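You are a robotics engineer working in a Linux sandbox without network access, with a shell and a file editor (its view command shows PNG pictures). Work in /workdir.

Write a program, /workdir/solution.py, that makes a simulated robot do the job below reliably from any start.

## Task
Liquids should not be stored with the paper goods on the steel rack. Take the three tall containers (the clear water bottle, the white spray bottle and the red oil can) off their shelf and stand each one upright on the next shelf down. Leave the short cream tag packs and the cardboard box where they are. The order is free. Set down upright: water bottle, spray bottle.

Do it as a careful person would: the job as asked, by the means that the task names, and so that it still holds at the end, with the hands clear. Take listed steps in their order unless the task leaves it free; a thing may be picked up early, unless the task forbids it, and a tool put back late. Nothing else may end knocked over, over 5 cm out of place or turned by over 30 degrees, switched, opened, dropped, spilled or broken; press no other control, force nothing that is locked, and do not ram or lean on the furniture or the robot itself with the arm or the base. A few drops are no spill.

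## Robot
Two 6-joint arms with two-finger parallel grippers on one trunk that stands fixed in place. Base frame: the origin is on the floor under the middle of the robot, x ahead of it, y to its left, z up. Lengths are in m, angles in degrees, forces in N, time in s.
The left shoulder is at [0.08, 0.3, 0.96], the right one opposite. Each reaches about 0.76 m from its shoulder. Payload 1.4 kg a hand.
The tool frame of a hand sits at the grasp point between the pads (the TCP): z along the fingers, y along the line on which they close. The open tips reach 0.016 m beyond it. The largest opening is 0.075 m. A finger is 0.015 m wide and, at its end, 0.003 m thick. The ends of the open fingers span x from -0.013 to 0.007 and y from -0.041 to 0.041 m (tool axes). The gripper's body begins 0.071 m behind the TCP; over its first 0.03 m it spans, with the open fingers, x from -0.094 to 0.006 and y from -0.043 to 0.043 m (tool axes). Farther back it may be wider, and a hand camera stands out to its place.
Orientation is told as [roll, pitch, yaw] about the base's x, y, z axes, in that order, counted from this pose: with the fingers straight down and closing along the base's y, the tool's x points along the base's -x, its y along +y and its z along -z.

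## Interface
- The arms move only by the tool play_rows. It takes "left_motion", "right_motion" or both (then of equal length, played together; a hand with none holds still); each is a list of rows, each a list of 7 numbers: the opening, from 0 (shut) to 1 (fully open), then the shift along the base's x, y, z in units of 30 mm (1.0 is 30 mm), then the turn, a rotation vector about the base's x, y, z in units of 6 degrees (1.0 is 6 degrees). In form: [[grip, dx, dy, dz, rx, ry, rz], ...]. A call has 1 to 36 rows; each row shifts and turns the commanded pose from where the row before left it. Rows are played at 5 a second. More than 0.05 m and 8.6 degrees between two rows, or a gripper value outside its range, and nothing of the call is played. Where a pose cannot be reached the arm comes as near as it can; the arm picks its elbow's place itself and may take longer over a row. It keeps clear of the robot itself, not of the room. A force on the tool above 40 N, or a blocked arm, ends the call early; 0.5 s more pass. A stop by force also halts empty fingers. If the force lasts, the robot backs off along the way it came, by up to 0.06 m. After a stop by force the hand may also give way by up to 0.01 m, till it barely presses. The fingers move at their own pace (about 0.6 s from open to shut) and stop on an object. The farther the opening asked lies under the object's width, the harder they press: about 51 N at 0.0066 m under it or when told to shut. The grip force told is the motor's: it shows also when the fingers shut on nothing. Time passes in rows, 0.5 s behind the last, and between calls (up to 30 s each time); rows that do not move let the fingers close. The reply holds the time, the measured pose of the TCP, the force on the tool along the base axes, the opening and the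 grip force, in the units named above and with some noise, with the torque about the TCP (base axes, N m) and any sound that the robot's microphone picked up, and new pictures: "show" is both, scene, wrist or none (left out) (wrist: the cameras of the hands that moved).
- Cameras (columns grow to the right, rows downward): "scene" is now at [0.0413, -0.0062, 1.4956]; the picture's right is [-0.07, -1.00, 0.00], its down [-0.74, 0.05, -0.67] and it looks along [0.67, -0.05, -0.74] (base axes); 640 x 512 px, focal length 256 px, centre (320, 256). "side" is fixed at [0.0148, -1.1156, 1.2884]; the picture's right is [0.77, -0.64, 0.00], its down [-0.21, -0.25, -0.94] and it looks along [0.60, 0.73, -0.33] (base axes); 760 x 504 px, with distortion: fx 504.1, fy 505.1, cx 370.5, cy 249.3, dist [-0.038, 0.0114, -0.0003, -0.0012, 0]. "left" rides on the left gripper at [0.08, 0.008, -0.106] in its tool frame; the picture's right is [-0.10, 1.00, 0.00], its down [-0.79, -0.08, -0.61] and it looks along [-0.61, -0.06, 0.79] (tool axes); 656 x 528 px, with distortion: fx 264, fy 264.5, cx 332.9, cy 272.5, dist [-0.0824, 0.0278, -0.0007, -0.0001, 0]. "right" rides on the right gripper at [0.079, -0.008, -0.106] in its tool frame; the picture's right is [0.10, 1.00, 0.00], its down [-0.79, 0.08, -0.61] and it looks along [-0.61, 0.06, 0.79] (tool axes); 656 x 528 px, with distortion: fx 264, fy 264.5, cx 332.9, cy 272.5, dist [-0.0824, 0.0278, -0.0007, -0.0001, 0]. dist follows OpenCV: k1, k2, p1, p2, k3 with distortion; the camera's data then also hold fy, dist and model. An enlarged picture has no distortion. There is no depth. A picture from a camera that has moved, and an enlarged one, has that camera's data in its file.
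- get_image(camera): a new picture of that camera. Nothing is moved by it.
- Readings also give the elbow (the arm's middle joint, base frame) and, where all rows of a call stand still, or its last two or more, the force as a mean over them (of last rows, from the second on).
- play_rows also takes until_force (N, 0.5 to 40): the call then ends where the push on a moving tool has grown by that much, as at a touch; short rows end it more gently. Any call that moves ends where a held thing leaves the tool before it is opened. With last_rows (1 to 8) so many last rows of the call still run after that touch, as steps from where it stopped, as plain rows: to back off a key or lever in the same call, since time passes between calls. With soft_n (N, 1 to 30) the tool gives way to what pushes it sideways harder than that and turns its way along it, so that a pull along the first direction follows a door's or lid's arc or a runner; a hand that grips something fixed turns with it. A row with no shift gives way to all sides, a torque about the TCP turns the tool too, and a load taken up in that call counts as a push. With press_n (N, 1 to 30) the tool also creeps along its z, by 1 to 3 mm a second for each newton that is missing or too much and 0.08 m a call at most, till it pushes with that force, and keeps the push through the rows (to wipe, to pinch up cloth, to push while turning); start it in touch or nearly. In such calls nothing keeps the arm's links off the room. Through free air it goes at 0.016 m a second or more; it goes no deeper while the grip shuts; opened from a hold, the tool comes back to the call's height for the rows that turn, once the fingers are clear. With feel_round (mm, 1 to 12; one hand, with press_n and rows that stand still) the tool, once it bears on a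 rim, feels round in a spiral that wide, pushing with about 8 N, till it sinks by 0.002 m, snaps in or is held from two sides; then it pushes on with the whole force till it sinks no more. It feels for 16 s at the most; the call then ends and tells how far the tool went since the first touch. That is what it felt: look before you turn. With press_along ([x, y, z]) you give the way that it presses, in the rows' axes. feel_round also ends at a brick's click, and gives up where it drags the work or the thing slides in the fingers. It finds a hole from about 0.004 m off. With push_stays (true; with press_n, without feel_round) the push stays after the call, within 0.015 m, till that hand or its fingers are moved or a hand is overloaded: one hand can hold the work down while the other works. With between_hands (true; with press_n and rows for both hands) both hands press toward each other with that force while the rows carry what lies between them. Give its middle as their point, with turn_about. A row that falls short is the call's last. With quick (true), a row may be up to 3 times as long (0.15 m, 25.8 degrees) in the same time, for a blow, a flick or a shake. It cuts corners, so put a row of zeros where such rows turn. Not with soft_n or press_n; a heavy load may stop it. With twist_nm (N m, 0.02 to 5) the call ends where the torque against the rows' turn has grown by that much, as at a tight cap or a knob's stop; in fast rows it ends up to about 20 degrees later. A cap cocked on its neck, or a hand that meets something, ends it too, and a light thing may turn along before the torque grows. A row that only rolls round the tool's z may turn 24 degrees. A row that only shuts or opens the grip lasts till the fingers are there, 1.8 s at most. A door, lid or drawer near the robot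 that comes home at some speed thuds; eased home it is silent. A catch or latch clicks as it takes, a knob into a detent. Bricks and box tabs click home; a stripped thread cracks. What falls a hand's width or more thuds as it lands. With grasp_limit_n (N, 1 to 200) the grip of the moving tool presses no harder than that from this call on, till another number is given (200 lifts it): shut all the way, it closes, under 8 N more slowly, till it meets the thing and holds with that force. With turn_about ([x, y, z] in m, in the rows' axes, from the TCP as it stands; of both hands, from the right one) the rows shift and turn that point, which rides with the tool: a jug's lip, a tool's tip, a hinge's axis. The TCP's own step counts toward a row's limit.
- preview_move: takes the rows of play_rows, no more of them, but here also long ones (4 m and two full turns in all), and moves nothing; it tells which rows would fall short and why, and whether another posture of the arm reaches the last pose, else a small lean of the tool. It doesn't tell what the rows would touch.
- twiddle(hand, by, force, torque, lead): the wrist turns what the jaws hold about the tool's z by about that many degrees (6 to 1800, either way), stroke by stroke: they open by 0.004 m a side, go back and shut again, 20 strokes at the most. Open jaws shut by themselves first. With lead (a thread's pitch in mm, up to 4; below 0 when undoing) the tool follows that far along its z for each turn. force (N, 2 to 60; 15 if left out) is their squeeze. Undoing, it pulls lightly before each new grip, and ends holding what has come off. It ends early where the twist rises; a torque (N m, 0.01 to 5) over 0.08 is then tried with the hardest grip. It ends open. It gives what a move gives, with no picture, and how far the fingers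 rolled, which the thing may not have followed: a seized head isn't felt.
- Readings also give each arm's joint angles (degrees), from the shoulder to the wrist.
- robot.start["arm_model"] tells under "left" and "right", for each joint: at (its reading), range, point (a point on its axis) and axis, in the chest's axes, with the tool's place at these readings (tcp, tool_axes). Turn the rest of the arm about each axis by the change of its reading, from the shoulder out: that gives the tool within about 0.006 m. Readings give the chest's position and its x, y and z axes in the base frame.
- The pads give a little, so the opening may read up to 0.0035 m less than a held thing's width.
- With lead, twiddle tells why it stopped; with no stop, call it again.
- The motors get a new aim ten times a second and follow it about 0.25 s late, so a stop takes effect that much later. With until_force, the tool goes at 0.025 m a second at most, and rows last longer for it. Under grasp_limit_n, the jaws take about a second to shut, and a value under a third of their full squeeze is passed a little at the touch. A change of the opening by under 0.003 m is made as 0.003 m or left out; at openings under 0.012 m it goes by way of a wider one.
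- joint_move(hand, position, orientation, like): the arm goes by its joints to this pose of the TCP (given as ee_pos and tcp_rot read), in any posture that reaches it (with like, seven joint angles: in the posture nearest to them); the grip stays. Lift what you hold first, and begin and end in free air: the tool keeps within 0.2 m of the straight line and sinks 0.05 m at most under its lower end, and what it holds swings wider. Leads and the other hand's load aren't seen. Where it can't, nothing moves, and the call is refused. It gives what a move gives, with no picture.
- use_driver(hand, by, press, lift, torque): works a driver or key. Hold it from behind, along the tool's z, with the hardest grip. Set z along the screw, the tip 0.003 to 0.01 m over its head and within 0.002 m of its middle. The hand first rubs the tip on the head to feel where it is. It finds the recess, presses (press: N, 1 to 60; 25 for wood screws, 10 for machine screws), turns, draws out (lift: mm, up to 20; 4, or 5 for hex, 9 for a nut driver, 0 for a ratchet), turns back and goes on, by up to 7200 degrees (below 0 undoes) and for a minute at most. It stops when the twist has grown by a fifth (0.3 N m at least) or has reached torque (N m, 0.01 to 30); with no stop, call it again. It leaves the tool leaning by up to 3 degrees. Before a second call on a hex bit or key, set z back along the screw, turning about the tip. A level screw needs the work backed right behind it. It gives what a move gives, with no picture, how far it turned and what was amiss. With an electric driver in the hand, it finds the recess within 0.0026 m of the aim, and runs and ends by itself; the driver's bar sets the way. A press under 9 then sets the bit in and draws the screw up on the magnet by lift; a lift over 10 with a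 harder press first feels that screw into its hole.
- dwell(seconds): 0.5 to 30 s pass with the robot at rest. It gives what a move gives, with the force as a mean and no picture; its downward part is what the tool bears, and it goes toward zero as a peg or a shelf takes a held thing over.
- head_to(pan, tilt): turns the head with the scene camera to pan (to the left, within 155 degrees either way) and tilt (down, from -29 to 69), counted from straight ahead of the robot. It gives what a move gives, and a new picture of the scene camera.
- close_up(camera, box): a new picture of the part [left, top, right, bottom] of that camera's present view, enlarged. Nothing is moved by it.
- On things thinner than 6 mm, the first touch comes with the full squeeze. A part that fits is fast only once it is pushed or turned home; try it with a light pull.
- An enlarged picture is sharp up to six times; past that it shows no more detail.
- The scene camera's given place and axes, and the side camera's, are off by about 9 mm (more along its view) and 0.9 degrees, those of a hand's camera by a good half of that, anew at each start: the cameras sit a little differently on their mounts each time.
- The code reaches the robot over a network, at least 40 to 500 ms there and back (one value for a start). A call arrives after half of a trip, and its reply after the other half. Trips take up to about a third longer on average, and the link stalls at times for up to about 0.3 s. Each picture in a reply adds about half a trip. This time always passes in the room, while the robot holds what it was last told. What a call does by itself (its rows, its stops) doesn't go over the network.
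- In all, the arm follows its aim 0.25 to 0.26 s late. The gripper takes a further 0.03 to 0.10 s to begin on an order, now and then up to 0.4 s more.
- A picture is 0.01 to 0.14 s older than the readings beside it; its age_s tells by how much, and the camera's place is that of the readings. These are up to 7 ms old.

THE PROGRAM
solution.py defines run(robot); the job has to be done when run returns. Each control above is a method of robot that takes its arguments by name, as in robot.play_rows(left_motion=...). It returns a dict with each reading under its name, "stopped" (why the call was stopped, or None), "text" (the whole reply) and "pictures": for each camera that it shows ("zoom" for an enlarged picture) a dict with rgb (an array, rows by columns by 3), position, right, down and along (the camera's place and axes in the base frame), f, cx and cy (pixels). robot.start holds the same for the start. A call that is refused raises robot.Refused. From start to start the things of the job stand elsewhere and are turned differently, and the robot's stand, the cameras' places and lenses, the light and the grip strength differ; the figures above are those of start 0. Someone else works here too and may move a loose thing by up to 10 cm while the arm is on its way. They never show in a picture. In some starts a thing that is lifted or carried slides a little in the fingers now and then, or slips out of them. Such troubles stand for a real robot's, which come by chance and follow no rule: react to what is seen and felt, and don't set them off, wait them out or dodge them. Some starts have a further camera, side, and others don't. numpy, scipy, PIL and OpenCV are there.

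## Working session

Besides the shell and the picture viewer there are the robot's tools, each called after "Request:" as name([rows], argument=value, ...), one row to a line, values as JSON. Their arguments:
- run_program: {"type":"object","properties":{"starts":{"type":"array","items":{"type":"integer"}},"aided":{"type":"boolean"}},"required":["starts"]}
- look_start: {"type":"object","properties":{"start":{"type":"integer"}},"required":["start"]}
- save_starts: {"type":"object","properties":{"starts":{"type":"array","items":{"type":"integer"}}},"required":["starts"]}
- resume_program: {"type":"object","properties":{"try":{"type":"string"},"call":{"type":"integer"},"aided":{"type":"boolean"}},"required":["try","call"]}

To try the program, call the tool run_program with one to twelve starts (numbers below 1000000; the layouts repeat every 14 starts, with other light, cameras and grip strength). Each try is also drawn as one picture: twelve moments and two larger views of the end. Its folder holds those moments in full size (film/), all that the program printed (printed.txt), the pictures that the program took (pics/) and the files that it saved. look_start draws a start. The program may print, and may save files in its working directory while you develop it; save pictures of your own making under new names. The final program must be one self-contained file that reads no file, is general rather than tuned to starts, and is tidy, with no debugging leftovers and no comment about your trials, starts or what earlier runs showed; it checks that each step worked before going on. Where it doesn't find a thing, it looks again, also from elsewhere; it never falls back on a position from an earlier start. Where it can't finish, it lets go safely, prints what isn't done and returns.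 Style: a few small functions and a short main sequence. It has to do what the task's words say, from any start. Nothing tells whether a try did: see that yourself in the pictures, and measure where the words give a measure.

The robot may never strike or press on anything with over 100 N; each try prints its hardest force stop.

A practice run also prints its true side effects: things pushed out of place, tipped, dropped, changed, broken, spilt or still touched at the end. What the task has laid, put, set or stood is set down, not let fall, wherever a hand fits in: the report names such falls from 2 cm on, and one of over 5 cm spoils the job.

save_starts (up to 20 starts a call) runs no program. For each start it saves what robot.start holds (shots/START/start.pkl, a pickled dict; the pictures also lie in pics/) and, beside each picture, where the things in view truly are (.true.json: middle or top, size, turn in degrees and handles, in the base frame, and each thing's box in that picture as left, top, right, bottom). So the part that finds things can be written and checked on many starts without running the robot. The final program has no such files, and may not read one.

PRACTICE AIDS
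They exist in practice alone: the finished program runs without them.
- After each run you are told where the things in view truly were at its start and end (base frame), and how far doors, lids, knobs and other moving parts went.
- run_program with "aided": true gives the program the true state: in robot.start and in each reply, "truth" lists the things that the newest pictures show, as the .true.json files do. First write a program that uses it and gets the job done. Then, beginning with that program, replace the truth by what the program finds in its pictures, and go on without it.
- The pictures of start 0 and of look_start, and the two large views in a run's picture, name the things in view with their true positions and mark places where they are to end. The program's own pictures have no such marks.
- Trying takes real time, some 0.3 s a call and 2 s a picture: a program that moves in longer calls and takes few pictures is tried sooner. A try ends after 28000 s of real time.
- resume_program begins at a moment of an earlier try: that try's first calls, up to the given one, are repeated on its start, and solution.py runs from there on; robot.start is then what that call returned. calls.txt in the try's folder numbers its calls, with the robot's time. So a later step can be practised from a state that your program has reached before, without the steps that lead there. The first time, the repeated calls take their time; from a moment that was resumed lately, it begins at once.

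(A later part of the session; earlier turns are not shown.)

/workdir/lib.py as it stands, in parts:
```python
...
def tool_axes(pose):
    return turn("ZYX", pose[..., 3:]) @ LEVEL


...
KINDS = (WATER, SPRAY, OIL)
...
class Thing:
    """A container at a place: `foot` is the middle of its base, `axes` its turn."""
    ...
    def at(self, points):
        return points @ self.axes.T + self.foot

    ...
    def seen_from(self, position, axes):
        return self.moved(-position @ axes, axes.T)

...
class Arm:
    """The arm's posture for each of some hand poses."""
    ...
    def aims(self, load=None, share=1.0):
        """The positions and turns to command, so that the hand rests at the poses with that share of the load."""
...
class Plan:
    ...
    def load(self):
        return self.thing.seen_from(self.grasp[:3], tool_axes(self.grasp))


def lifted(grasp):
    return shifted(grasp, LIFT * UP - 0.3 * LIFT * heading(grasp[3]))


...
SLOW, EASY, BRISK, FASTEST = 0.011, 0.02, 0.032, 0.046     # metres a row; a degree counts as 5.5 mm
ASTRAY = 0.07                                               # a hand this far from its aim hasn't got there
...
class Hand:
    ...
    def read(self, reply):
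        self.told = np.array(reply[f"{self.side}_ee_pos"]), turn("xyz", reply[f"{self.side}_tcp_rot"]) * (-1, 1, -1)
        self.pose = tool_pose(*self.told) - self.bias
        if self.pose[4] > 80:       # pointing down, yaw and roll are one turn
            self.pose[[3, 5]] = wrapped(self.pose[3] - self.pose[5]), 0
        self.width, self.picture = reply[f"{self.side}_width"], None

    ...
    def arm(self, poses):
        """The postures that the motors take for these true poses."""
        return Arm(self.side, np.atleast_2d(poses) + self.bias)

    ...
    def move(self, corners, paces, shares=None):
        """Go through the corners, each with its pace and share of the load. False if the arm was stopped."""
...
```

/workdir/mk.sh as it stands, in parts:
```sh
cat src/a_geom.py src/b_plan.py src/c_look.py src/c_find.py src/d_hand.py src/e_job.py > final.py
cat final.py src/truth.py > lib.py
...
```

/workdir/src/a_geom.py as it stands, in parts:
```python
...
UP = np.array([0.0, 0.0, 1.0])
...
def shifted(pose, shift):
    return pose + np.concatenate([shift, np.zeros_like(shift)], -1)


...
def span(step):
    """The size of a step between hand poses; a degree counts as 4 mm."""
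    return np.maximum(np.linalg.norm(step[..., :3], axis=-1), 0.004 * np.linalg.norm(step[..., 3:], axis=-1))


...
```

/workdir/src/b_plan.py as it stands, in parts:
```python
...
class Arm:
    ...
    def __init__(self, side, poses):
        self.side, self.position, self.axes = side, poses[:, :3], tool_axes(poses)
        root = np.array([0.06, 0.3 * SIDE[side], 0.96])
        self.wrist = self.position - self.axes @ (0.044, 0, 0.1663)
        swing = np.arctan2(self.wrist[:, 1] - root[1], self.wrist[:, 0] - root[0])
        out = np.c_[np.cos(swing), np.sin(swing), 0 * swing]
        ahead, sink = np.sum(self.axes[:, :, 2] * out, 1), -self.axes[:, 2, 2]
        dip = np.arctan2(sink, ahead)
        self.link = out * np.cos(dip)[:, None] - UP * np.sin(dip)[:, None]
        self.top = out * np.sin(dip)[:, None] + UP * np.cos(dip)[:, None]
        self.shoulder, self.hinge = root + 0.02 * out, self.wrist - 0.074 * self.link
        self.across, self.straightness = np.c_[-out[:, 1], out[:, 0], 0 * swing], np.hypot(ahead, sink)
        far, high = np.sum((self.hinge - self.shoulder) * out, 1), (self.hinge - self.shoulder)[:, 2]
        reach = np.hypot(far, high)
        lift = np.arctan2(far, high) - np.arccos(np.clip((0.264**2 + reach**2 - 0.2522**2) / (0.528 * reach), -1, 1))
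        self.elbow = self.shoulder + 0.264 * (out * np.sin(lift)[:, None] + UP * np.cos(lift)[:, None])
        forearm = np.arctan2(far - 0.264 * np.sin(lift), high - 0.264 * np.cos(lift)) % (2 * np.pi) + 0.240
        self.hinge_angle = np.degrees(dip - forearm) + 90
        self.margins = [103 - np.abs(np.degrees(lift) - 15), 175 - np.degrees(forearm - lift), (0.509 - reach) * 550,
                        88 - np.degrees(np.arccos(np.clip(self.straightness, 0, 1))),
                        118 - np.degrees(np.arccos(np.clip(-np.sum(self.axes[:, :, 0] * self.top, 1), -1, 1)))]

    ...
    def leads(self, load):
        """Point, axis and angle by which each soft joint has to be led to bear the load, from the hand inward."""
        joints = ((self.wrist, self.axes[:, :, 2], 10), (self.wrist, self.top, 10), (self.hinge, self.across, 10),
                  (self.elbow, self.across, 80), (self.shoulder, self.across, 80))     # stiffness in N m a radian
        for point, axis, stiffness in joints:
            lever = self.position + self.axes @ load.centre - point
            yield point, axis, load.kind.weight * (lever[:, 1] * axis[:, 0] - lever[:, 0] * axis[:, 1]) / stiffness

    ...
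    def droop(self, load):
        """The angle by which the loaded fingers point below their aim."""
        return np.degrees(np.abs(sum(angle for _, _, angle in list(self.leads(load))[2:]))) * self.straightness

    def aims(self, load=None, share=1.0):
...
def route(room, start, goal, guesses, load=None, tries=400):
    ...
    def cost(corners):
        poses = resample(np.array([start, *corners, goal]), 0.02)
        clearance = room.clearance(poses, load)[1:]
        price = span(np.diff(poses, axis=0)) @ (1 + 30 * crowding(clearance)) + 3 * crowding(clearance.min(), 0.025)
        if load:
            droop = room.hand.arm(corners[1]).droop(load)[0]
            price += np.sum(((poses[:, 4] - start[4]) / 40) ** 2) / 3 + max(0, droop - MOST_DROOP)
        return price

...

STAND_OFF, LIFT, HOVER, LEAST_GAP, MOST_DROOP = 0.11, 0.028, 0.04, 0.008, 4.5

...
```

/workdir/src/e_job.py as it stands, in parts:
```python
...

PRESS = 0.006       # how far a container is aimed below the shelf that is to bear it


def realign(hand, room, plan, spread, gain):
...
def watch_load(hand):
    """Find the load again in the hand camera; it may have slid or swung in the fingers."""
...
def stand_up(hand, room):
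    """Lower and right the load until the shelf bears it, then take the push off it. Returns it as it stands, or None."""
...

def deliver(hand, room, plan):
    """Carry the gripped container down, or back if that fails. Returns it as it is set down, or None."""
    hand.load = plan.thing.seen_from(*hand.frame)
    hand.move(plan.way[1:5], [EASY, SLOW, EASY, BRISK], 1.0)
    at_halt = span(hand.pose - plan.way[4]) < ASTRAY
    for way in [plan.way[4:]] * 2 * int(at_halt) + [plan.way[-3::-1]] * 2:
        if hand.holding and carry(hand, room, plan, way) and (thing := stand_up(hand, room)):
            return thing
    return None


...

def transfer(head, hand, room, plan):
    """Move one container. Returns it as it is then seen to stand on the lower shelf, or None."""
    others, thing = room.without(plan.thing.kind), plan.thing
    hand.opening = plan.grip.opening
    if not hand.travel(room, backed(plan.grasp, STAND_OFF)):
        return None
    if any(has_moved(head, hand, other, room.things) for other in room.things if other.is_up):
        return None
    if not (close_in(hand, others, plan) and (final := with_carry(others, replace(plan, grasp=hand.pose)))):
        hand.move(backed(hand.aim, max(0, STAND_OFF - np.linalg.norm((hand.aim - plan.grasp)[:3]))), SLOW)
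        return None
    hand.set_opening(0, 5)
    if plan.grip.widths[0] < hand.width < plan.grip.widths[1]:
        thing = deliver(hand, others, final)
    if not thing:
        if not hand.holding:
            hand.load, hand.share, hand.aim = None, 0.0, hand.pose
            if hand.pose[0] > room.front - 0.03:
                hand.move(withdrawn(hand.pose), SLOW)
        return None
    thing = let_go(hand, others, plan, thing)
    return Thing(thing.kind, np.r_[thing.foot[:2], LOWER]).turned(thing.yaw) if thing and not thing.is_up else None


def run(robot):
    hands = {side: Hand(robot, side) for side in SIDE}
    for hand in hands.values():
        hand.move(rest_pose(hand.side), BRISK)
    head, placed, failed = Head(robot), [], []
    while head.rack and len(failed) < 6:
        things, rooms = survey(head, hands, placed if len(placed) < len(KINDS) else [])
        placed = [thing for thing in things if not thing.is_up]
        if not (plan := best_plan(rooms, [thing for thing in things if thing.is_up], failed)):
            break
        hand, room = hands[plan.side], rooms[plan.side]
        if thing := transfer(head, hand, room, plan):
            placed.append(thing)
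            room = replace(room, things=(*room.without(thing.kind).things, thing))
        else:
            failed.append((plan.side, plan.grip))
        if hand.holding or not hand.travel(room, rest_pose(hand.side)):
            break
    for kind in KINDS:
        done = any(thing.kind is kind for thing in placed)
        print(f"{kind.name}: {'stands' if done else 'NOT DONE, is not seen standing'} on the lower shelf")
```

Request:
resume_program(try="034_start142", call=67, aided=true)

```text
start 142: the program ran to its end; ended at 173 s after 10 calls; force stops 0; side effects: spray is still touched; picture: runs/035_start142/film.png
truly, at the start (base frame, m): water bottle middle [0.632, 0.206, 1.054], turned -140.0 degrees; fourth rack shelf top [0.715, -0.15, 0.524], turned -90.0 degrees; spray bottle middle [0.589, 0.057, 1.083], turned -128.0 degrees; oil can middle [0.657, -0.07, 1.041], turned -178.0 degrees; small tag pack middle [0.58, 0.317, 0.966], turned -3.0 degrees; small tag pack middle [0.58, 0.402, 0.966], turned -4.0 degrees; extra large tag pack middle [0.58, -0.193, 0.966], turned 3.0 degrees; lid middle [0.632, 0.206, 1.158], turned -140.0 degrees
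truly, at the end (base frame, m): water bottle middle [0.623, 0.305, 0.63], turned -109.0 degrees; fourth rack shelf top [0.715, -0.15, 0.524], turned -90.0 degrees; spray bottle middle [0.585, 0.057, 1.086], turned -126.0 degrees; oil can middle [0.657, -0.07, 1.041], turned -178.0 degrees; spray bottle trigger middle [0.617, 0.089, 1.172], turned to -0.0 degrees (shut 0.0, open 20.0); duct tape middle [0.576, 0.036, 1.396], turned -77.0 degrees; large tag pack middle [0.8, 0.022, 0.966], turned -90.0 degrees; duct tape middle [0.575, 0.171, 1.396], turned -84.0 degrees; medium tag pack middle [0.8, 0.142, 0.966], turned -90.0 degrees; small tag pack middle [0.58, 0.317, 0.966], turned -3.0 degrees; small tag pack middle [0.58, 0.402, 0.966], turned -4.0 degrees; extra large tag pack middle [0.58, -0.193, 0.966], turned 3.0 degrees; large tag pack middle [0.8, -0.098, 0.966], turned -90.0 degrees; medium tag pack middle [0.8, 0.262, 0.966], turned -90.0 degrees; masking tape middle [0.576, 0.342, 1.384], turned -76.0 degrees; extra large tag pack middle [0.8, -0.198, 0.966], turned -90.0 degrees
truly, parts that move: spray bottle trigger turns from 0 (shut) to 20 (open) degrees: -0 at the start, -0 to -0 on the way, -0 at the end
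plain z 1.131 err 125 mm 17.9 deg w30.0 [-0. -1. -2.] (6, 0.945) stopped in row 9 (right hand): the arm was blocked; the commanded pose is now the measured one
clock: 147.2
left_ee_pos: [0.3016, 0.3216, 1.0541]
left_tcp_rot: [-2.9, -46.8, 5.1]
left_wrist_force: [-0.5, -0.2, 0.1]
left_wrist_torque: [-0.02, 0.0, 0.0]
left_width: 0.0749
left_gripper_force: 0.1
left_joint angles: [-8.2, -37.5, 0.0, 122.5, 48.4, 84.9, -2.1]
left_elbow: [-0.0791, 0.28, 1.169]
right_ee_pos: [0.5932, 0.0503, 1.1314]
right_tcp_rot: [63.5, -85.6, -45.4]
right_wrist_force: [-0.3, -1.0, -1.6]
right_wrist_torque: [0.06, -0.08, 0.12]
right_width: 0.03
right_gripper_force: 53.9
right_joint angles: [38.1, 30.4, 0.0, 74.3, -12.6, 109.9, 4.7]
right_elbow: [0.1811, -0.205, 1.1882]
right joints allow a turn about the tool's z of: [110.0, -120.0]
chest position: [0.0, 0.0001, 0.9602]
chest axes: [[1.0, 0.0, 0.0], [0.0, 1.0, 0.0], [0.0, 0.0, 1.0]]
head pan, tilt: [0.0, 46.0]
stops so far: 1
stopped in row 9 (right hand): the arm was blocked; the commanded pose is now the measured one
 z 1.130 err 1 mm 0.7 deg w30.0 [-1.  0.  1.] (3, 0.946) None
until z 1.132 err 124 mm 19.1 deg w30.0 [-2. -1.  0.] (7, 0.945) stopped in row 9 (right hand): the arm was blocked; the commanded pose is now the measured one
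 z 1.130 err 0 mm 0.8 deg w30.0 [-1. -0.  1.] (3, 0.946) None
quick z 1.161 err 96 mm 13.8 deg w31.6 [ -7.  -6. -13.] (8, 0.963) None
 z 1.138 err 9 mm 1.7 deg w30.4 [-3. -1. -1.] (7, 0.945) None
soft z 1.167 err 90 mm 12.9 deg w30.4 [ -4.  -3. -13.] (7, 0.97) None
 z 1.138 err 9 mm 2.0 deg w30.4 [-4. -2. -2.] (7, 0.945) None
twist z 1.139 err 118 mm 18.0 deg w29.6 [-1. -1. -1.] (11, 0.943) stopped in row 9 (right hand): the arm was blocked; the commanded pose is now the measured one
 z 1.137 err 8 mm 1.6 deg w29.6 [2. 1. 1.] (7, 0.945) None
```

```bash
cd /workdir && grep -l "left the tool" runs/0[12]*/dev.txt runs/0[12]*/printed.txt 2>/dev/null; for d in runs/026_start127 runs/026_start123 runs/025_start101; do echo == $d; grep -n -B6 -A6 -E "left the tool|w32.5" $d/dev.txt | cut -c1-150 | head -40; done
```

```text
runs/020_start3/dev.txt
runs/021_start108/dev.txt
runs/026_start123/dev.txt
runs/026_start127/dev.txt
runs/028_start142/dev.txt
runs/013_start5/printed.txt
runs/029_start142/printed.txt
== runs/026_start127
8-  still 12 water bottle in view 0.47 sc 0.80 shifted 0.47 0.34 -0.05 -0.00 0.27 0.29
9-   11 realign  sc 0.65 d [ -5 -21   3   6   2   1] lean 7 err [ -2   3  -3  -0   1   0] w75.0 T [ -2   8   4] y0 t0
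10-   12 realign  sc 0.66 d [  4   6  -1   1   1  -1] lean 2 err [ -2  -3   0   1  -0   0] w75.0 T [ 10  24  -1] y0 t0
11-   13 realign  sc 0.75 d [ -1   2  -1   1  -0   0] lean 1 err [  0   0   3  -0  -0  -0] w75.0 T [  7  19  -1] y0 t0
12-  close_in True [  1  -2   4  -0  -0  -0] bias [ -2 -12   5   1   2   6]
13-  replan 1.0 [ 0.627  0.299 45.    17.832]
14:   !! 15 stopped in row 9 (left hand): the held thing left the tool; the commanded p
15-   15 carry    sc 0.28 d [  9   0 -22  -1   2  -0] lean 3 err [  0   0   0   0   0   0] w30.2 T [ 13  11  50] y0 t1
16-   15 carry    sc 0.76 d [ 19  -3 -62   1   3  -1] lean 2 err [  0   0   0   0   0   0] w30.2 T [ 19  11  -0] y0 t1
17-   15 stand_up sc 0.77 d [  0   0  -0   0   0  -0] lean 2 err [  0   0   0   0   0   0] w30.2 T [ 18  11  -0] y0 t1
18-   18 let_go   sc 0.74 d [ -0  -0  -1   1   4   1] lean 2 err [ -0  -0   0   0  -0   0] w75.0 T [  4  15  -0] y0 t0
19-   19 let_go   sc 0.75 d [ -1  -3   3  -0  -3   0] lean 1 err [  3  -1   2  -0  -1   0] w75.0 T [  9  10   3] y0 t0
20-   20 let_go   sc 0.73 d [  1  -4   2   0   1  -2] lean 1 err [ -0  -1   1  -0   0  -0] w75.0 T [  8   7   4] y0 t0
== runs/026_start123
50-  still 54 oil can      in view 0.33 sc 0.70 shifted 0.29 0.41 0.43 0.35 0.19 0.30
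51-   53 realign  sc 0.79 d [ 28  24 -19  -2   2  -2] lean 3 err [  0  -1   3  -0  -0  -0] w75.0 T [ 14  -6 -19] y-3 t0
52-   54 realign  sc 0.75 d [ -3  -5  -2  -0   0   0] lean 0 err [ -3   1  -1  -0  -0   0] w75.0 T [-18  -5  -2] y-1 t0
53-   55 realign  sc 0.75 d [ -4  -1   0   1   0   3] lean 1 err [  0   1  -0   0   0  -0] w75.0 T [-14   1   0] y3 t0
54-  close_in True [  3   2   0   0   0  -0] bias [ 30  -1 -13  -1   2  -2]
55-  replan 5.7 [ 0.598 -0.203 60.     2.154]
56:   !! 57 stopped in row 15 (right hand): the held thing left the tool; the commanded
57-  => None
58-  zoom oil can      0.83 [ 0.507 -0.232] 70 T [-14  -0  -0] y-1 t0
59-PLAN oil can right (-0.062, 0.18) [  0.485  -0.291   1.128 -14.577   2.     84.   ] cost 8.0 end [ 0.614 -0.198 45.     2.   ] 2.6s
60-  still 64 oil can      in view 1.00 sc 0.83 shifted 0.83 0.57 0.19 0.21 -0.02 0.16
61-   63 realign  sc 0.82 d [  2   8  -5   1   2  -2] lean 2 err [ -3  -0  -2   1  -0  -1] w74.8 T [-15  13  -5] y-3 t0
62-   64 realign  sc 0.77 d [ -0  -6   2   1   1   2] lean 1 err [ -2   1  -7  -0   0  -0] w74.8 T [-18  -3   2] y0 t0
== runs/025_start101
40-   41 realign  sc 0.85 d [-29  14  33   2  -4   1] lean 5 err [ -1  -4  -1  -0   0   0] w54.0 T [-21  11  34] y2 t0
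41-   42 realign  sc 0.82 d [  2  -2  -0   1  -1   0] lean 2 err [ -1   0   5   0  -1  -1] w54.0 T [ 10   6  -0] y2 t0
42-   43 realign  sc 0.72 d [  3  -3  -0   0  -1   0] lean 1 err [ -2   3   1   0  -0   0] w54.0 T [ 11   3  -0] y2 t0
43-   44 realign  sc 0.75 d [  0   0  -1   0  -1  -1] lean 1 err [  2   1  -3  -0  -0   0] w54.0 T [  8   4  -1] y0 t0
44-  close_in True [  2   0  -2  -0  -0   0] bias [-26  -4  27   0  -4   2]
45-  replan 8.2 [ 0.607  0.168 60.    -4.111]
46:   46 carry    sc 0.58 d [ 13   1 -17  -0   4   6] lean 2 err [  9  -0 -11  -1   1   2] w32.5 T [  2 -10  -9] y-2 t7
47:   46 carry    sc 0.59 d [ 13   1  -6  -1   4   7] lean 2 err [  9  -0 -11  -1   1   2] w32.5 T [  3  -8  -9] y-1 t7
48-   !! 47 MOVED water bottle [0.649, 0.178, 0.63] [0.654, 0.18, 0.632] 102.0 102.0 tilt 3
49:   47 stand_up sc 0.61 d [ -1  -1  -5  -0  -1   2] lean 4 err [  3   6   7   1   0   0] w32.5 T [  3  -5  -5] y-2 t4
50-   50 let_go   sc 0.71 d [-15   7  -0  -2  -5   4] lean 3 err [ -0   1  -3   1   1   1] w54.3 T [ 12   4  -4] y-1 t0
51-   51 let_go   sc 0.74 d [ -2   1   0   0   1   2] lean 3 err [ -0  -2 -12  -1   1   0] w54.3 T [  8   1  -3] y1 t0
52-   52 let_go   sc 0.75 d [  7  -3   4   0   1   1] lean 3 err [ -1   2   4   0  -1   0] w54.3 T [ 11   3   1] y2 t0
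53-  => [0.603 0.157 0.524]
54-  look 57 0.5 water bottle 0.38 [0.612 0.109] -4 T [-37 -69  -0] y0 t0
55-  look 57 0.5 spray bottle 0.59 [0.598 0.117] -59 T [  7 -37  -0] y-6 t0
```

```bash
cd /workdir && python rp2.py 0 "[Z(10),Z(20),Z(30),Z(30),S(10,0,up=20),S(10,0,up=-20),S(5,0,up=20),S(5,0,up=-20),Z(30)]"
```

```text
(no output)
```

Request:
resume_program(try="028_start142", call=63, aided=true)

```text
start 142: the program ran to its end; ended at 167 s after 9 calls; force stops 0; side effects: spray is still touched; picture: runs/036_start142/film.png
truly, at the start (base frame, m): water bottle middle [0.632, 0.206, 1.054], turned -140.0 degrees; fourth rack shelf top [0.715, -0.15, 0.524], turned -90.0 degrees; spray bottle middle [0.589, 0.057, 1.083], turned -128.0 degrees; oil can middle [0.657, -0.07, 1.041], turned -178.0 degrees; small tag pack middle [0.58, 0.317, 0.966], turned -3.0 degrees; small tag pack middle [0.58, 0.402, 0.966], turned -4.0 degrees; extra large tag pack middle [0.58, -0.193, 0.966], turned 3.0 degrees; lid middle [0.632, 0.206, 1.158], turned -140.0 degrees
truly, at the end (base frame, m): water bottle middle [0.623, 0.305, 0.63], turned -109.0 degrees; fourth rack shelf top [0.715, -0.15, 0.524], turned -90.0 degrees; spray bottle middle [0.413, -0.066, 1.093], turned -75.0 degrees; oil can middle [0.657, -0.07, 1.041], turned -178.0 degrees; spray bottle trigger middle [0.413, -0.013, 1.175], turned to -0.0 degrees (shut 0.0, open 20.0); extra large tag pack middle [0.58, -0.193, 0.966], turned 3.0 degrees; small tag pack middle [0.58, 0.317, 0.966], turned -3.0 degrees; small tag pack middle [0.58, 0.402, 0.966], turned -4.0 degrees; duct tape middle [0.576, 0.036, 1.396], turned -77.0 degrees; duct tape middle [0.575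, 0.171, 1.396], turned -84.0 degrees; large tag pack middle [0.8, -0.098, 0.966], turned -90.0 degrees; masking tape middle [0.576, 0.342, 1.384], turned -76.0 degrees; large tag pack middle [0.8, 0.022, 0.966], turned -90.0 degrees; extra large tag pack middle [0.8, -0.198, 0.966], turned -90.0 degrees; lid middle [0.623, 0.305, 0.734], turned -109.0 degrees
truly, parts that move: spray bottle trigger turns from 0 (shut) to 20 (open) degrees: -0 at the start, -0 to -0 on the way, -0 at the end
[ 0.423 -0.069  1.152] [74.  1.  7.] w32.0 [ 4.  2. -6.] (array([  2.,  11., -60.]), [0.413, -0.064, 1.092], 13, 0.947) 
[ 0.423 -0.07   1.151] [74.  1.  7.] w32.0 [ 5.  1. -5.] (array([  2.,  11., -60.]), [0.413, -0.064, 1.091], 13, 0.946) 
[ 0.423 -0.07   1.151] [74.  1.  7.] w32.0 [ 4.  1. -6.] (array([  2.,  11., -60.]), [0.413, -0.065, 1.091], 13, 0.946) 
[ 0.423 -0.07   1.151] [74.  1.  7.] w32.0 [ 3. -0. -6.] (array([  2.,  11., -60.]), [0.413, -0.065, 1.091], 13, 0.946) 
[ 0.424 -0.07   1.167] [74.  1.  7.] w32.0 [ -0.   0. -11.] (array([  2.,  11., -60.]), [0.414, -0.065, 1.107], 13, 0.962) 
[ 0.422 -0.071  1.152] [74.  1.  7.] w32.0 [ 5.  2. -4.] (array([  3.,  12., -60.]), [0.412, -0.065, 1.092], 13, 0.947) 
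[ 0.423 -0.07   1.166] [74.  0.  7.] w32.0 [ -0.  -1. -10.] (array([  3.,  11., -60.]), [0.413, -0.065, 1.106], 13, 0.961) 
[ 0.422 -0.07   1.154] [74.  0.  7.] w32.0 [ 2.  1. -6.] (array([  3.,  10., -60.]), [0.413, -0.065, 1.094], 13, 0.949) 
[ 0.422 -0.07   1.153] [74.  0.  7.] w32.0 [ 3.  0. -7.] (array([  2.,  10., -60.]), [0.413, -0.066, 1.093], 13, 0.948)
```

```bash
cd /workdir && cat > h2.py <<'E'
import pickle,glob,sys,numpy as np
from lib import *
np.set_printoptions(precision=0,suppress=True,linewidth=200)
KN={k.name:k for k in KINDS}; out=[]
for d in sorted(sum([glob.glob('runs/%s_*'%r) for r in sys.argv[1:]],[])):
    try: F=pickle.load(open(d+'/fits.pkl','rb'))
    except Exception: continue
    for i,f in enumerate(F):
        g=F[i-1]
        if f['who']=='carry' and g['who']=='realign':
            k=KN[f['kind']]; load=Thing(k,g['gfoot'],g['gaxes']).seen_from(g['pose'][:3],tool_axes(g['pose']))
            P=(lifted(g['pose'])+g['bias'])[None]; a=Arm(g['side'],P); p,R=a.aims(load)
            ff=[x for x in F if x['n']==f['n'] and x['who']=='carry']; f=max(ff,key=lambda x:x['score'])
            now=Thing(k,f['foot'],f['axes']).seen_from(f['pose'][:3],tool_axes(f['pose']))
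            place=-load.foot@load.axes; sl=now.at(place)*1e3; rot=np.degrees(np.arccos(min(1,now.axes[:,2]@load.axes[:,2])))
            out.append('%-5s %s %s x %.2f droop %3.0f mm %4.1f deg | slide %-14s %2.0f tilt %2.0f sc %.2f w %.1f'%(f['kind'][:5],d[5:8]+d[14:],g['side'][0],g['pose'][0],1e3*np.linalg.norm(p-P[:,:3]),np.degrees((R*Rotation.from_matrix(a.axes).inv()).magnitude()[0]),sl,np.linalg.norm(sl),rot,f['score'],1e3*f['width']))
print('\n'.join(sorted(out)))
E
python h2.py 025 026 028
```

```text
oil c 025101 l x 0.59 droop  49 mm  8.6 deg | slide [ 2. -3.  3.]   5 tilt  4 sc 0.76 w 8.0
oil c 025108 r x 0.55 droop  25 mm  4.6 deg | slide [ 4.  1. -5.]   7 tilt  3 sc 0.77 w 38.4
oil c 025111 r x 0.68 droop  35 mm  5.7 deg | slide [ 1.  1. -3.]   3 tilt  1 sc 0.75 w 38.7
oil c 025113 l x 0.58 droop  47 mm  7.9 deg | slide [ 4. -0. -5.]   6 tilt 11 sc 0.78 w 8.2
oil c 025115 l x 0.59 droop  49 mm  8.6 deg | slide [ 1. -4. -3.]   5 tilt  5 sc 0.81 w 8.7
oil c 025116 l x 0.54 droop  31 mm  5.1 deg | slide [ 2.  2. -3.]   5 tilt  5 sc 0.80 w 9.4
oil c 025117 r x 0.56 droop  27 mm  5.1 deg | slide [ 5.  2. -5.]   7 tilt  1 sc 0.76 w 38.8
oil c 025118 r x 0.58 droop  40 mm  7.7 deg | slide [ 5. -0. -4.]   6 tilt  8 sc 0.82 w 8.5
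oil c 025119 l x 0.56 droop  26 mm  4.7 deg | slide [ 2.  1. -1.]   3 tilt  4 sc 0.81 w 8.8
oil c 025120 r x 0.54 droop  44 mm  7.9 deg | slide [ 4.  3. -3.]   6 tilt  5 sc 0.81 w 8.7
oil c 025121 r x 0.60 droop  30 mm  5.4 deg | slide [ 5.  1. -4.]   6 tilt  0 sc 0.70 w 38.5
oil c 025122 r x 0.54 droop  25 mm  4.6 deg | slide [ 2.  0. -3.]   4 tilt  1 sc 0.79 w 39.1
oil c 026123 r x 0.49 droop  37 mm  7.4 deg | slide [15. -0.  1.]  15 tilt  3 sc 0.85 w 6.5
oil c 026126 r x 0.59 droop  34 mm  8.1 deg | slide [-2.  0. -3.]   4 tilt  3 sc 0.76 w 8.3
oil c 026127 l x 0.59 droop  39 mm  8.0 deg | slide [-2. -1. -2.]   3 tilt  5 sc 0.74 w 8.1
oil c 026132 r x 0.57 droop  28 mm  5.9 deg | slide [-0.  1. -3.]   3 tilt 10 sc 0.86 w 7.8
oil c 026138 r x 0.65 droop  24 mm  3.6 deg | slide [-2. -2. 12.]  12 tilt 11 sc 0.88 w 8.4
oil c 026139 r x 0.70 droop  36 mm  5.9 deg | slide [ 1. -0. -1.]   2 tilt  1 sc 0.77 w 39.0
oil c 028123 r x 0.56 droop  43 mm  7.7 deg | slide [ 0.  0. -0.]   1 tilt  3 sc 0.81 w 8.4
oil c 028139 r x 0.70 droop  36 mm  5.9 deg | slide [ 3.  2. -4.]   5 tilt  0 sc 0.73 w 38.5
oil c 028140 r x 0.58 droop  47 mm  8.3 deg | slide [ 2.  2. -2.]   3 tilt  6 sc 0.82 w 8.5
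oil c 028141 l x 0.58 droop  47 mm  7.9 deg | slide [ 1. -2. -1.]   2 tilt  8 sc 0.76 w 8.1
oil c 028142 r x 0.62 droop  31 mm  5.4 deg | slide [ 3.  2. -4.]   6 tilt  2 sc 0.72 w 38.6
oil c 028143 r x 0.59 droop  46 mm  8.4 deg | slide [-7. -0. -3.]   8 tilt 11 sc 0.66 w 8.4
oil c 028144 l x 0.55 droop  31 mm  5.1 deg | slide [ 3.  2. -1.]   4 tilt  5 sc 0.82 w 8.9
oil c 028145 r x 0.55 droop  27 mm  5.1 deg | slide [ 1.  1. -3.]   3 tilt  0 sc 0.74 w 39.0
oil c 028146 r x 0.56 droop  39 mm  7.7 deg | slide [ 3.  1. -2.]   4 tilt  7 sc 0.81 w 8.6
oil c 028147 l x 0.55 droop  27 mm  4.9 deg | slide [-1.  2. -4.]   4 tilt  6 sc 0.80 w 9.0
oil c 028155 l x 0.59 droop  47 mm  7.9 deg | slide [2. 2. 1.]      3 tilt  8 sc 0.82 w 8.0
oil c 028157 l x 0.60 droop  48 mm  8.6 deg | slide [ 2. -3.  2.]   4 tilt  4 sc 0.77 w 7.7
spray 025101 r x 0.71 droop 106 mm 15.9 deg | slide [20.  1.  8.]  21 tilt  4 sc 0.59 w 32.5
spray 025108 l x 0.62 droop  84 mm 14.7 deg | slide [ 1.  0. -1.]   2 tilt  0 sc 0.69 w 29.8
spray 025111 l x 0.59 droop  78 mm 13.0 deg | slide [ 0.  1. -0.]   1 tilt  0 sc 0.78 w 30.1
spray 025113 l x 0.71 droop  78 mm 12.2 deg | slide [ 1. -2.  3.]   4 tilt  2 sc 0.64 w 29.9
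spray 025115 r x 0.70 droop 106 mm 15.9 deg | slide [ 2. -1.  0.]   2 tilt  1 sc 0.57 w 30.0
spray 025116 l x 0.64 droop  93 mm 15.0 deg | slide [4. 0. 4.]      6 tilt  4 sc 0.81 w 29.5
spray 025117 r x 0.61 droop  75 mm 12.9 deg | slide [0. 1. 4.]      4 tilt  1 sc 0.59 w 30.0
spray 025118 r x 0.58 droop  70 mm 12.7 deg | slide [ 0. -0.  2.]   2 tilt  0 sc 0.57 w 30.0
spray 025119 l x 0.65 droop  87 mm 14.7 deg | slide [ 1. -0.  4.]   4 tilt  1 sc 0.75 w 29.5
spray 025120 r x 0.68 droop  89 mm 14.1 deg | slide [1. 1. 0.]      1 tilt  1 sc 0.67 w 30.3
spray 025121 l x 0.64 droop  77 mm 13.1 deg | slide [2. 0. 1.]      2 tilt  1 sc 0.77 w 32.0
spray 025122 l x 0.61 droop  83 mm 14.6 deg | slide [1. 1. 3.]      3 tilt  0 sc 0.69 w 29.9
spray 026123 l x 0.62 droop  99 mm 15.1 deg | slide [ 1. -1.  5.]   6 tilt  1 sc 0.63 w 29.2
spray 026126 l x 0.65 droop  79 mm 13.7 deg | slide [2. 0. 2.]      2 tilt  1 sc 0.73 w 30.0
spray 026127 l x 0.71 droop  77 mm 12.2 deg | slide [-0. -2.  3.]   4 tilt  1 sc 0.71 w 29.7
spray 026132 l x 0.56 droop  82 mm 14.3 deg | slide [-1. -1.  5.]   5 tilt  1 sc 0.74 w 30.0
spray 026138 r x 0.57 droop  82 mm 13.7 deg | slide [0. 0. 1.]      2 tilt  0 sc 0.60 w 30.0
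spray 026139 r x 0.61 droop  65 mm 10.9 deg | slide [-0. -0. -2.]   2 tilt  0 sc 0.59 w 30.4
spray 028123 r x 0.62 droop  73 mm 12.6 deg | slide [-1.  1.  4.]   4 tilt  1 sc 0.63 w 29.8
spray 028139 r x 0.61 droop  66 mm 10.9 deg | slide [ 1.  0. -1.]   2 tilt  1 sc 0.61 w 30.3
spray 028140 r x 0.65 droop  94 mm 14.9 deg | slide [0. 1. 2.]      2 tilt  0 sc 0.62 w 30.0
spray 028141 l x 0.71 droop  84 mm 13.0 deg | slide [ 1. -3.  2.]   4 tilt  2 sc 0.70 w 30.0
spray 028142 r x 0.58 droop  90 mm 14.7 deg | slide [16. -2.  6.]  17 tilt  9 sc 0.56 w 32.0
spray 028143 r x 0.71 droop 106 mm 15.9 deg | slide [ 6. -0.  5.]   8 tilt  3 sc 0.53 w 29.1
spray 028144 l x 0.64 droop  93 mm 14.9 deg | slide [-0.  0. -1.]   1 tilt  1 sc 0.71 w 30.2
spray 028145 r x 0.59 droop  75 mm 13.0 deg | slide [-1.  1.  5.]   5 tilt  0 sc 0.62 w 30.0
spray 028146 r x 0.56 droop  71 mm 12.7 deg | slide [0. 0. 4.]      4 tilt  1 sc 0.51 w 30.4
spray 028147 l x 0.65 droop  87 mm 14.7 deg | slide [-2. -0.  1.]   2 tilt  2 sc 0.75 w 29.8
spray 028155 l x 0.71 droop  83 mm 13.0 deg | slide [ 1. -2.  3.]   3 tilt  1 sc 0.64 w 29.8
spray 028157 l x 0.71 droop  91 mm 14.7 deg | slide [-0. -1.  1.]   1 tilt  1 sc 0.74 w 30.2
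water 025101 l x 0.60 droop  49 mm  8.7 deg | slide [ 2. -1.  2.]   3 tilt  2 sc 0.72 w 58.0
water 025108 l x 0.70 droop  54 mm  9.0 deg | slide [-2. -1. 11.]  11 tilt  1 sc 0.67 w 59.0
water 025111 l x 0.70 droop  55 mm  8.7 deg | slide [-5.  1.  3.]   6 tilt  3 sc 0.59 w 58.3
water 025113 l x 0.57 droop  44 mm  8.0 deg | slide [0. 0. 3.]      3 tilt  2 sc 0.60 w 59.2
water 025115 l x 0.60 droop  49 mm  8.7 deg | slide [ 4. -1.  7.]   8 tilt  4 sc 0.62 w 57.9
water 025116 l x 0.58 droop  47 mm  8.4 deg | slide [-1. -0.  3.]   3 tilt  2 sc 0.61 w 58.7
water 025117 l x 0.68 droop  51 mm  8.5 deg | slide [-1. -2.  1.]   3 tilt  4 sc 0.65 w 59.2
water 025118 l x 0.72 droop  55 mm  8.9 deg | slide [-1. -0.  4.]   4 tilt  3 sc 0.62 w 58.7
water 025119 l x 0.54 droop  42 mm  8.0 deg | slide [-1. -1.  3.]   3 tilt  3 sc 0.61 w 58.0
water 025120 l x 0.57 droop  44 mm  8.0 deg | slide [ 0. -1.  1.]   2 tilt  4 sc 0.64 w 59.1
water 025121 l x 0.54 droop  45 mm  8.2 deg | slide [-1. -1.  1.]   2 tilt  5 sc 0.62 w 58.3
water 025122 l x 0.68 droop  54 mm  9.0 deg | slide [ 1. -3.  0.]   3 tilt  1 sc 0.67 w 58.9
water 026123 l x 0.70 droop  58 mm  9.0 deg | slide [-1. -1.  4.]   4 tilt  3 sc 0.56 w 57.8
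water 026126 l x 0.72 droop  55 mm  8.8 deg | slide [-0. -0.  4.]   4 tilt  4 sc 0.64 w 57.8
water 026127 l x 0.57 droop  44 mm  8.0 deg | slide [ 1. -1.  2.]   3 tilt  2 sc 0.64 w 58.8
water 026127 l x 0.57 droop  44 mm  8.0 deg | slide [70.  1. 29.]  76 tilt  4 sc 0.76 w 30.2
water 026132 l x 0.70 droop  54 mm  8.9 deg | slide [-1. -0.  3.]   3 tilt  3 sc 0.64 w 58.3
water 026138 l x 0.55 droop  46 mm  8.4 deg | slide [ 0. -2.  3.]   4 tilt  2 sc 0.63 w 57.6
water 026139 l x 0.71 droop  56 mm  8.8 deg | slide [-1.  0.  1.]   2 tilt  2 sc 0.61 w 57.8
water 028123 l x 0.69 droop  59 mm  9.3 deg | slide [ 2. -1. -0.]   3 tilt  9 sc 0.60 w 57.5
water 028139 l x 0.71 droop  56 mm  8.9 deg | slide [-1.  0.  4.]   4 tilt  3 sc 0.59 w 59.2
water 028140 l x 0.73 droop  57 mm  9.2 deg | slide [ 0. -0.  2.]   2 tilt  3 sc 0.61 w 58.3
water 028141 l x 0.57 droop  43 mm  7.9 deg | slide [ 1. -1.  3.]   3 tilt  2 sc 0.60 w 59.1
water 028142 l x 0.63 droop  51 mm  8.7 deg | slide [ 8. -2. -8.]  11 tilt  2 sc 0.57 w 58.5
water 028143 l x 0.60 droop  49 mm  8.7 deg | slide [ 1. -3.  2.]   4 tilt  2 sc 0.69 w 58.0
water 028144 l x 0.58 droop  46 mm  8.3 deg | slide [ 0. -1. -1.]   1 tilt  1 sc 0.77 w 59.1
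water 028145 l x 0.67 droop  51 mm  8.6 deg | slide [-0. -1.  4.]   4 tilt  3 sc 0.63 w 59.1
water 028146 l x 0.70 droop  53 mm  8.7 deg | slide [ 4. -1.  2.]   4 tilt  5 sc 0.60 w 57.6
water 028147 l x 0.54 droop  43 mm  8.2 deg | slide [-1. -2.  1.]   3 tilt  4 sc 0.56 w 57.4
water 028155 l x 0.57 droop  45 mm  8.1 deg | slide [-0. -1.  4.]   4 tilt  2 sc 0.63 w 59.4
water 028157 l x 0.61 droop  47 mm  8.5 deg | slide [ 6. -1.  6.]   8 tilt  5 sc 0.64 w 57.8
```

```bash
cd /workdir && cp -r src src_028 && python - <<'E'
import re
def sub(f,a,b):
    s=open(f).read(); assert s.count(a)==1,(f,a,s.count(a)); open(f,'w').write(s.replace(a,b))
sub('src/b_plan.py','''        """The angle by which the loaded fingers point below their aim."""
        return np.degrees(np.abs(sum(angle for _, _, angle in list(self.leads(load))[2:]))) * self.straightness
''','''        """How far the loaded hand hangs below its command."""
        return np.linalg.norm(self.aims(load)[0] - self.position, axis=1)
''')
sub('src/b_plan.py','''        self.across, self.straightness = np.c_[-out[:, 1], out[:, 0], 0 * swing], np.hypot(ahead, sink)
''','''        self.across = np.c_[-out[:, 1], out[:, 0], 0 * swing]
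''')
sub('src/b_plan.py','np.clip(self.straightness, 0, 1)','np.clip(np.hypot(ahead, sink), 0, 1)')
sub('src/b_plan.py','max(0, droop - MOST_DROOP)','80 * max(0, droop - MOST_DROOP)')
sub('src/b_plan.py','0.11, 0.028, 0.04, 0.008, 4.5','0.11, 0.028, 0.04, 0.008, 0.07')
sub('src/e_job.py','''PRESS = 0.006       # how far a container is aimed below the shelf that is to bear it
''','''PRESS = 0.006       # how far a container is aimed below the shelf that is to bear it
LAG = 0.012         # how far the joints' friction keeps a rising hand below its aim
''')
sub('src/e_job.py','''def deliver(hand, room, plan):
    """Carry the gripped container down, or back if that fails. Returns it as it is set down, or None."""
    hand.load = plan.thing.seen_from(*hand.frame)
    hand.move(plan.way[1:5], [EASY, SLOW, EASY, BRISK], 1.0)
    at_halt = span(hand.pose - plan.way[4]) < ASTRAY
    for way in [plan.way[4:]] * 2 * int(at_halt) + [plan.way[-3::-1]] * 2:
''','''def lift(hand, top):
    """Take up the load's weight and raise it. Friction then holds the arm, so it is led less, lest it count as blocked."""
    share = min(1.0, MOST_DROOP / hand.arm(top).droop(hand.load)[0])
    if not hand.move([hand.aim, top, top], [EASY, SLOW, EASY], [1.0, 1.0, share]):
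        hand.share = 0.0


def deliver(hand, room, plan, most_slide):
    """Carry the gripped container down; put it back if it slides or the way is barred. Returns it as it is set down, or None."""
    def held_fast():
        watch_load(hand)
        return hand.holding and np.linalg.norm(hand.load.at(-gripped.foot @ gripped.axes)) < most_slide

    hand.load = gripped = plan.thing.seen_from(*hand.frame)
    way_out = shifted(plan.way[2:5], np.tile(LAG * UP, (3, 1)))
    lift(hand, way_out[0])
    if not held_fast():
        return stand_up(hand, room)
    hand.move(way_out, [EASY, EASY, BRISK], 1.0)
    onward = span(hand.pose - way_out[-1]) < ASTRAY and held_fast()
    for way in [plan.way[4:]] * 2 * int(onward) + [plan.way[-3::-1]] * 2:
''')
sub('src/e_job.py','def transfer(head, hand, room, plan):','def transfer(head, hand, room, plan, most_slide):')
sub('src/e_job.py','deliver(hand, others, final)','deliver(hand, others, final, most_slide)')
sub('src/e_job.py','''        if thing := transfer(head, hand, room, plan):
''','''        tries = sum(grip in plan.thing.kind.grips for _, grip in failed)
        if thing := transfer(head, hand, room, plan, most_slide=0.012 if tries < 3 else 0.03):
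''')
sub('src/e_job.py','len(failed) < 6','len(failed) < 8')
sub('src/a_geom.py','''    return pose + np.concatenate([shift, np.zeros_like(shift)], -1)''','''    return pose + np.concatenate([shift, np.zeros_like(shift)], -1)''')
sub('src/e_job.py','shifted(plan.way[2:5], np.tile(LAG * UP, (3, 1)))','shifted(plan.way[2:5], LAG * UP)')
E
sh mk.sh; cat t2.py
```

```text
# offline planner over layouts and reading errors:  t2.py SEED STARTS..
from lib import *
import json,time,sys
np.set_printoptions(linewidth=250,precision=3,suppress=True)
class Dummy(Hand):
    def __init__(s,side,bias): s.side,s.bias=side,bias
def biases(rng):
    t=rng.normal()
    return np.array([.012*t,0,-.022*t,0,3.5*t,0])+rng.normal(size=6)*(.010,.006,.007,2.5,1,2.5)
def job(front,mid,things,cl,B,show):
    F=surroundings(front,mid,cl); worst=0
    for _ in range(3):
        t0=time.time()
        rooms={s:Room(Dummy(s,B[s]),front,F,tuple(things)) for s in SIDE}
        p=best_plan(rooms,[t for t in things if t.is_up],[])
        if p is None: return 'NONE '+str([(t.kind.name,t.foot[:2],round(t.yaw)) for t in things if t.is_up])+str({s:(B[s]*[1e3,1e3,1e3,1,1,1]).round() for s in B})
        room=rooms[p.side]; o=room.without(p.thing.kind); held=p.load
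        P=resample(p.way[2:-2],.008); cc=o.clearance(P,held); end=p.way[-1]
        things=list(o.things)+[held.moved(end[:3],tool_axes(end))]
        show.append('%s%s%d %.1f g%.0f s%.0f %.2f %.2f'%(p.thing.kind.name[0].upper(),p.side[0],p.thing.kind.grips.index(p.grip),p.cost,1000*cc.min(),room.hand.arm(P).spare(held).min(),*things[-1].foot[:2]))
    return ''
if __name__=='__main__':
  seed=int(sys.argv[1])
  for st in map(int,sys.argv[2:]):
    front,mid,things,cl=from_truth(json.load(open(f'shots/{st}/pics/000_scene.true.json'))['things'])
    rng=np.random.default_rng(seed*100+st); B={s:biases(rng)*(seed>0) for s in SIDE}; show=[]; t0=time.time()
    r=job(front,mid,things,cl,B,show)
    print('%2d'%st,'pitch %2.0f %2.0f'%(B['left'][4],B['right'][4]),' | '.join('%-22s'%x for x in show),r,'%.0fs'%(time.time()-t0),flush=True)
```

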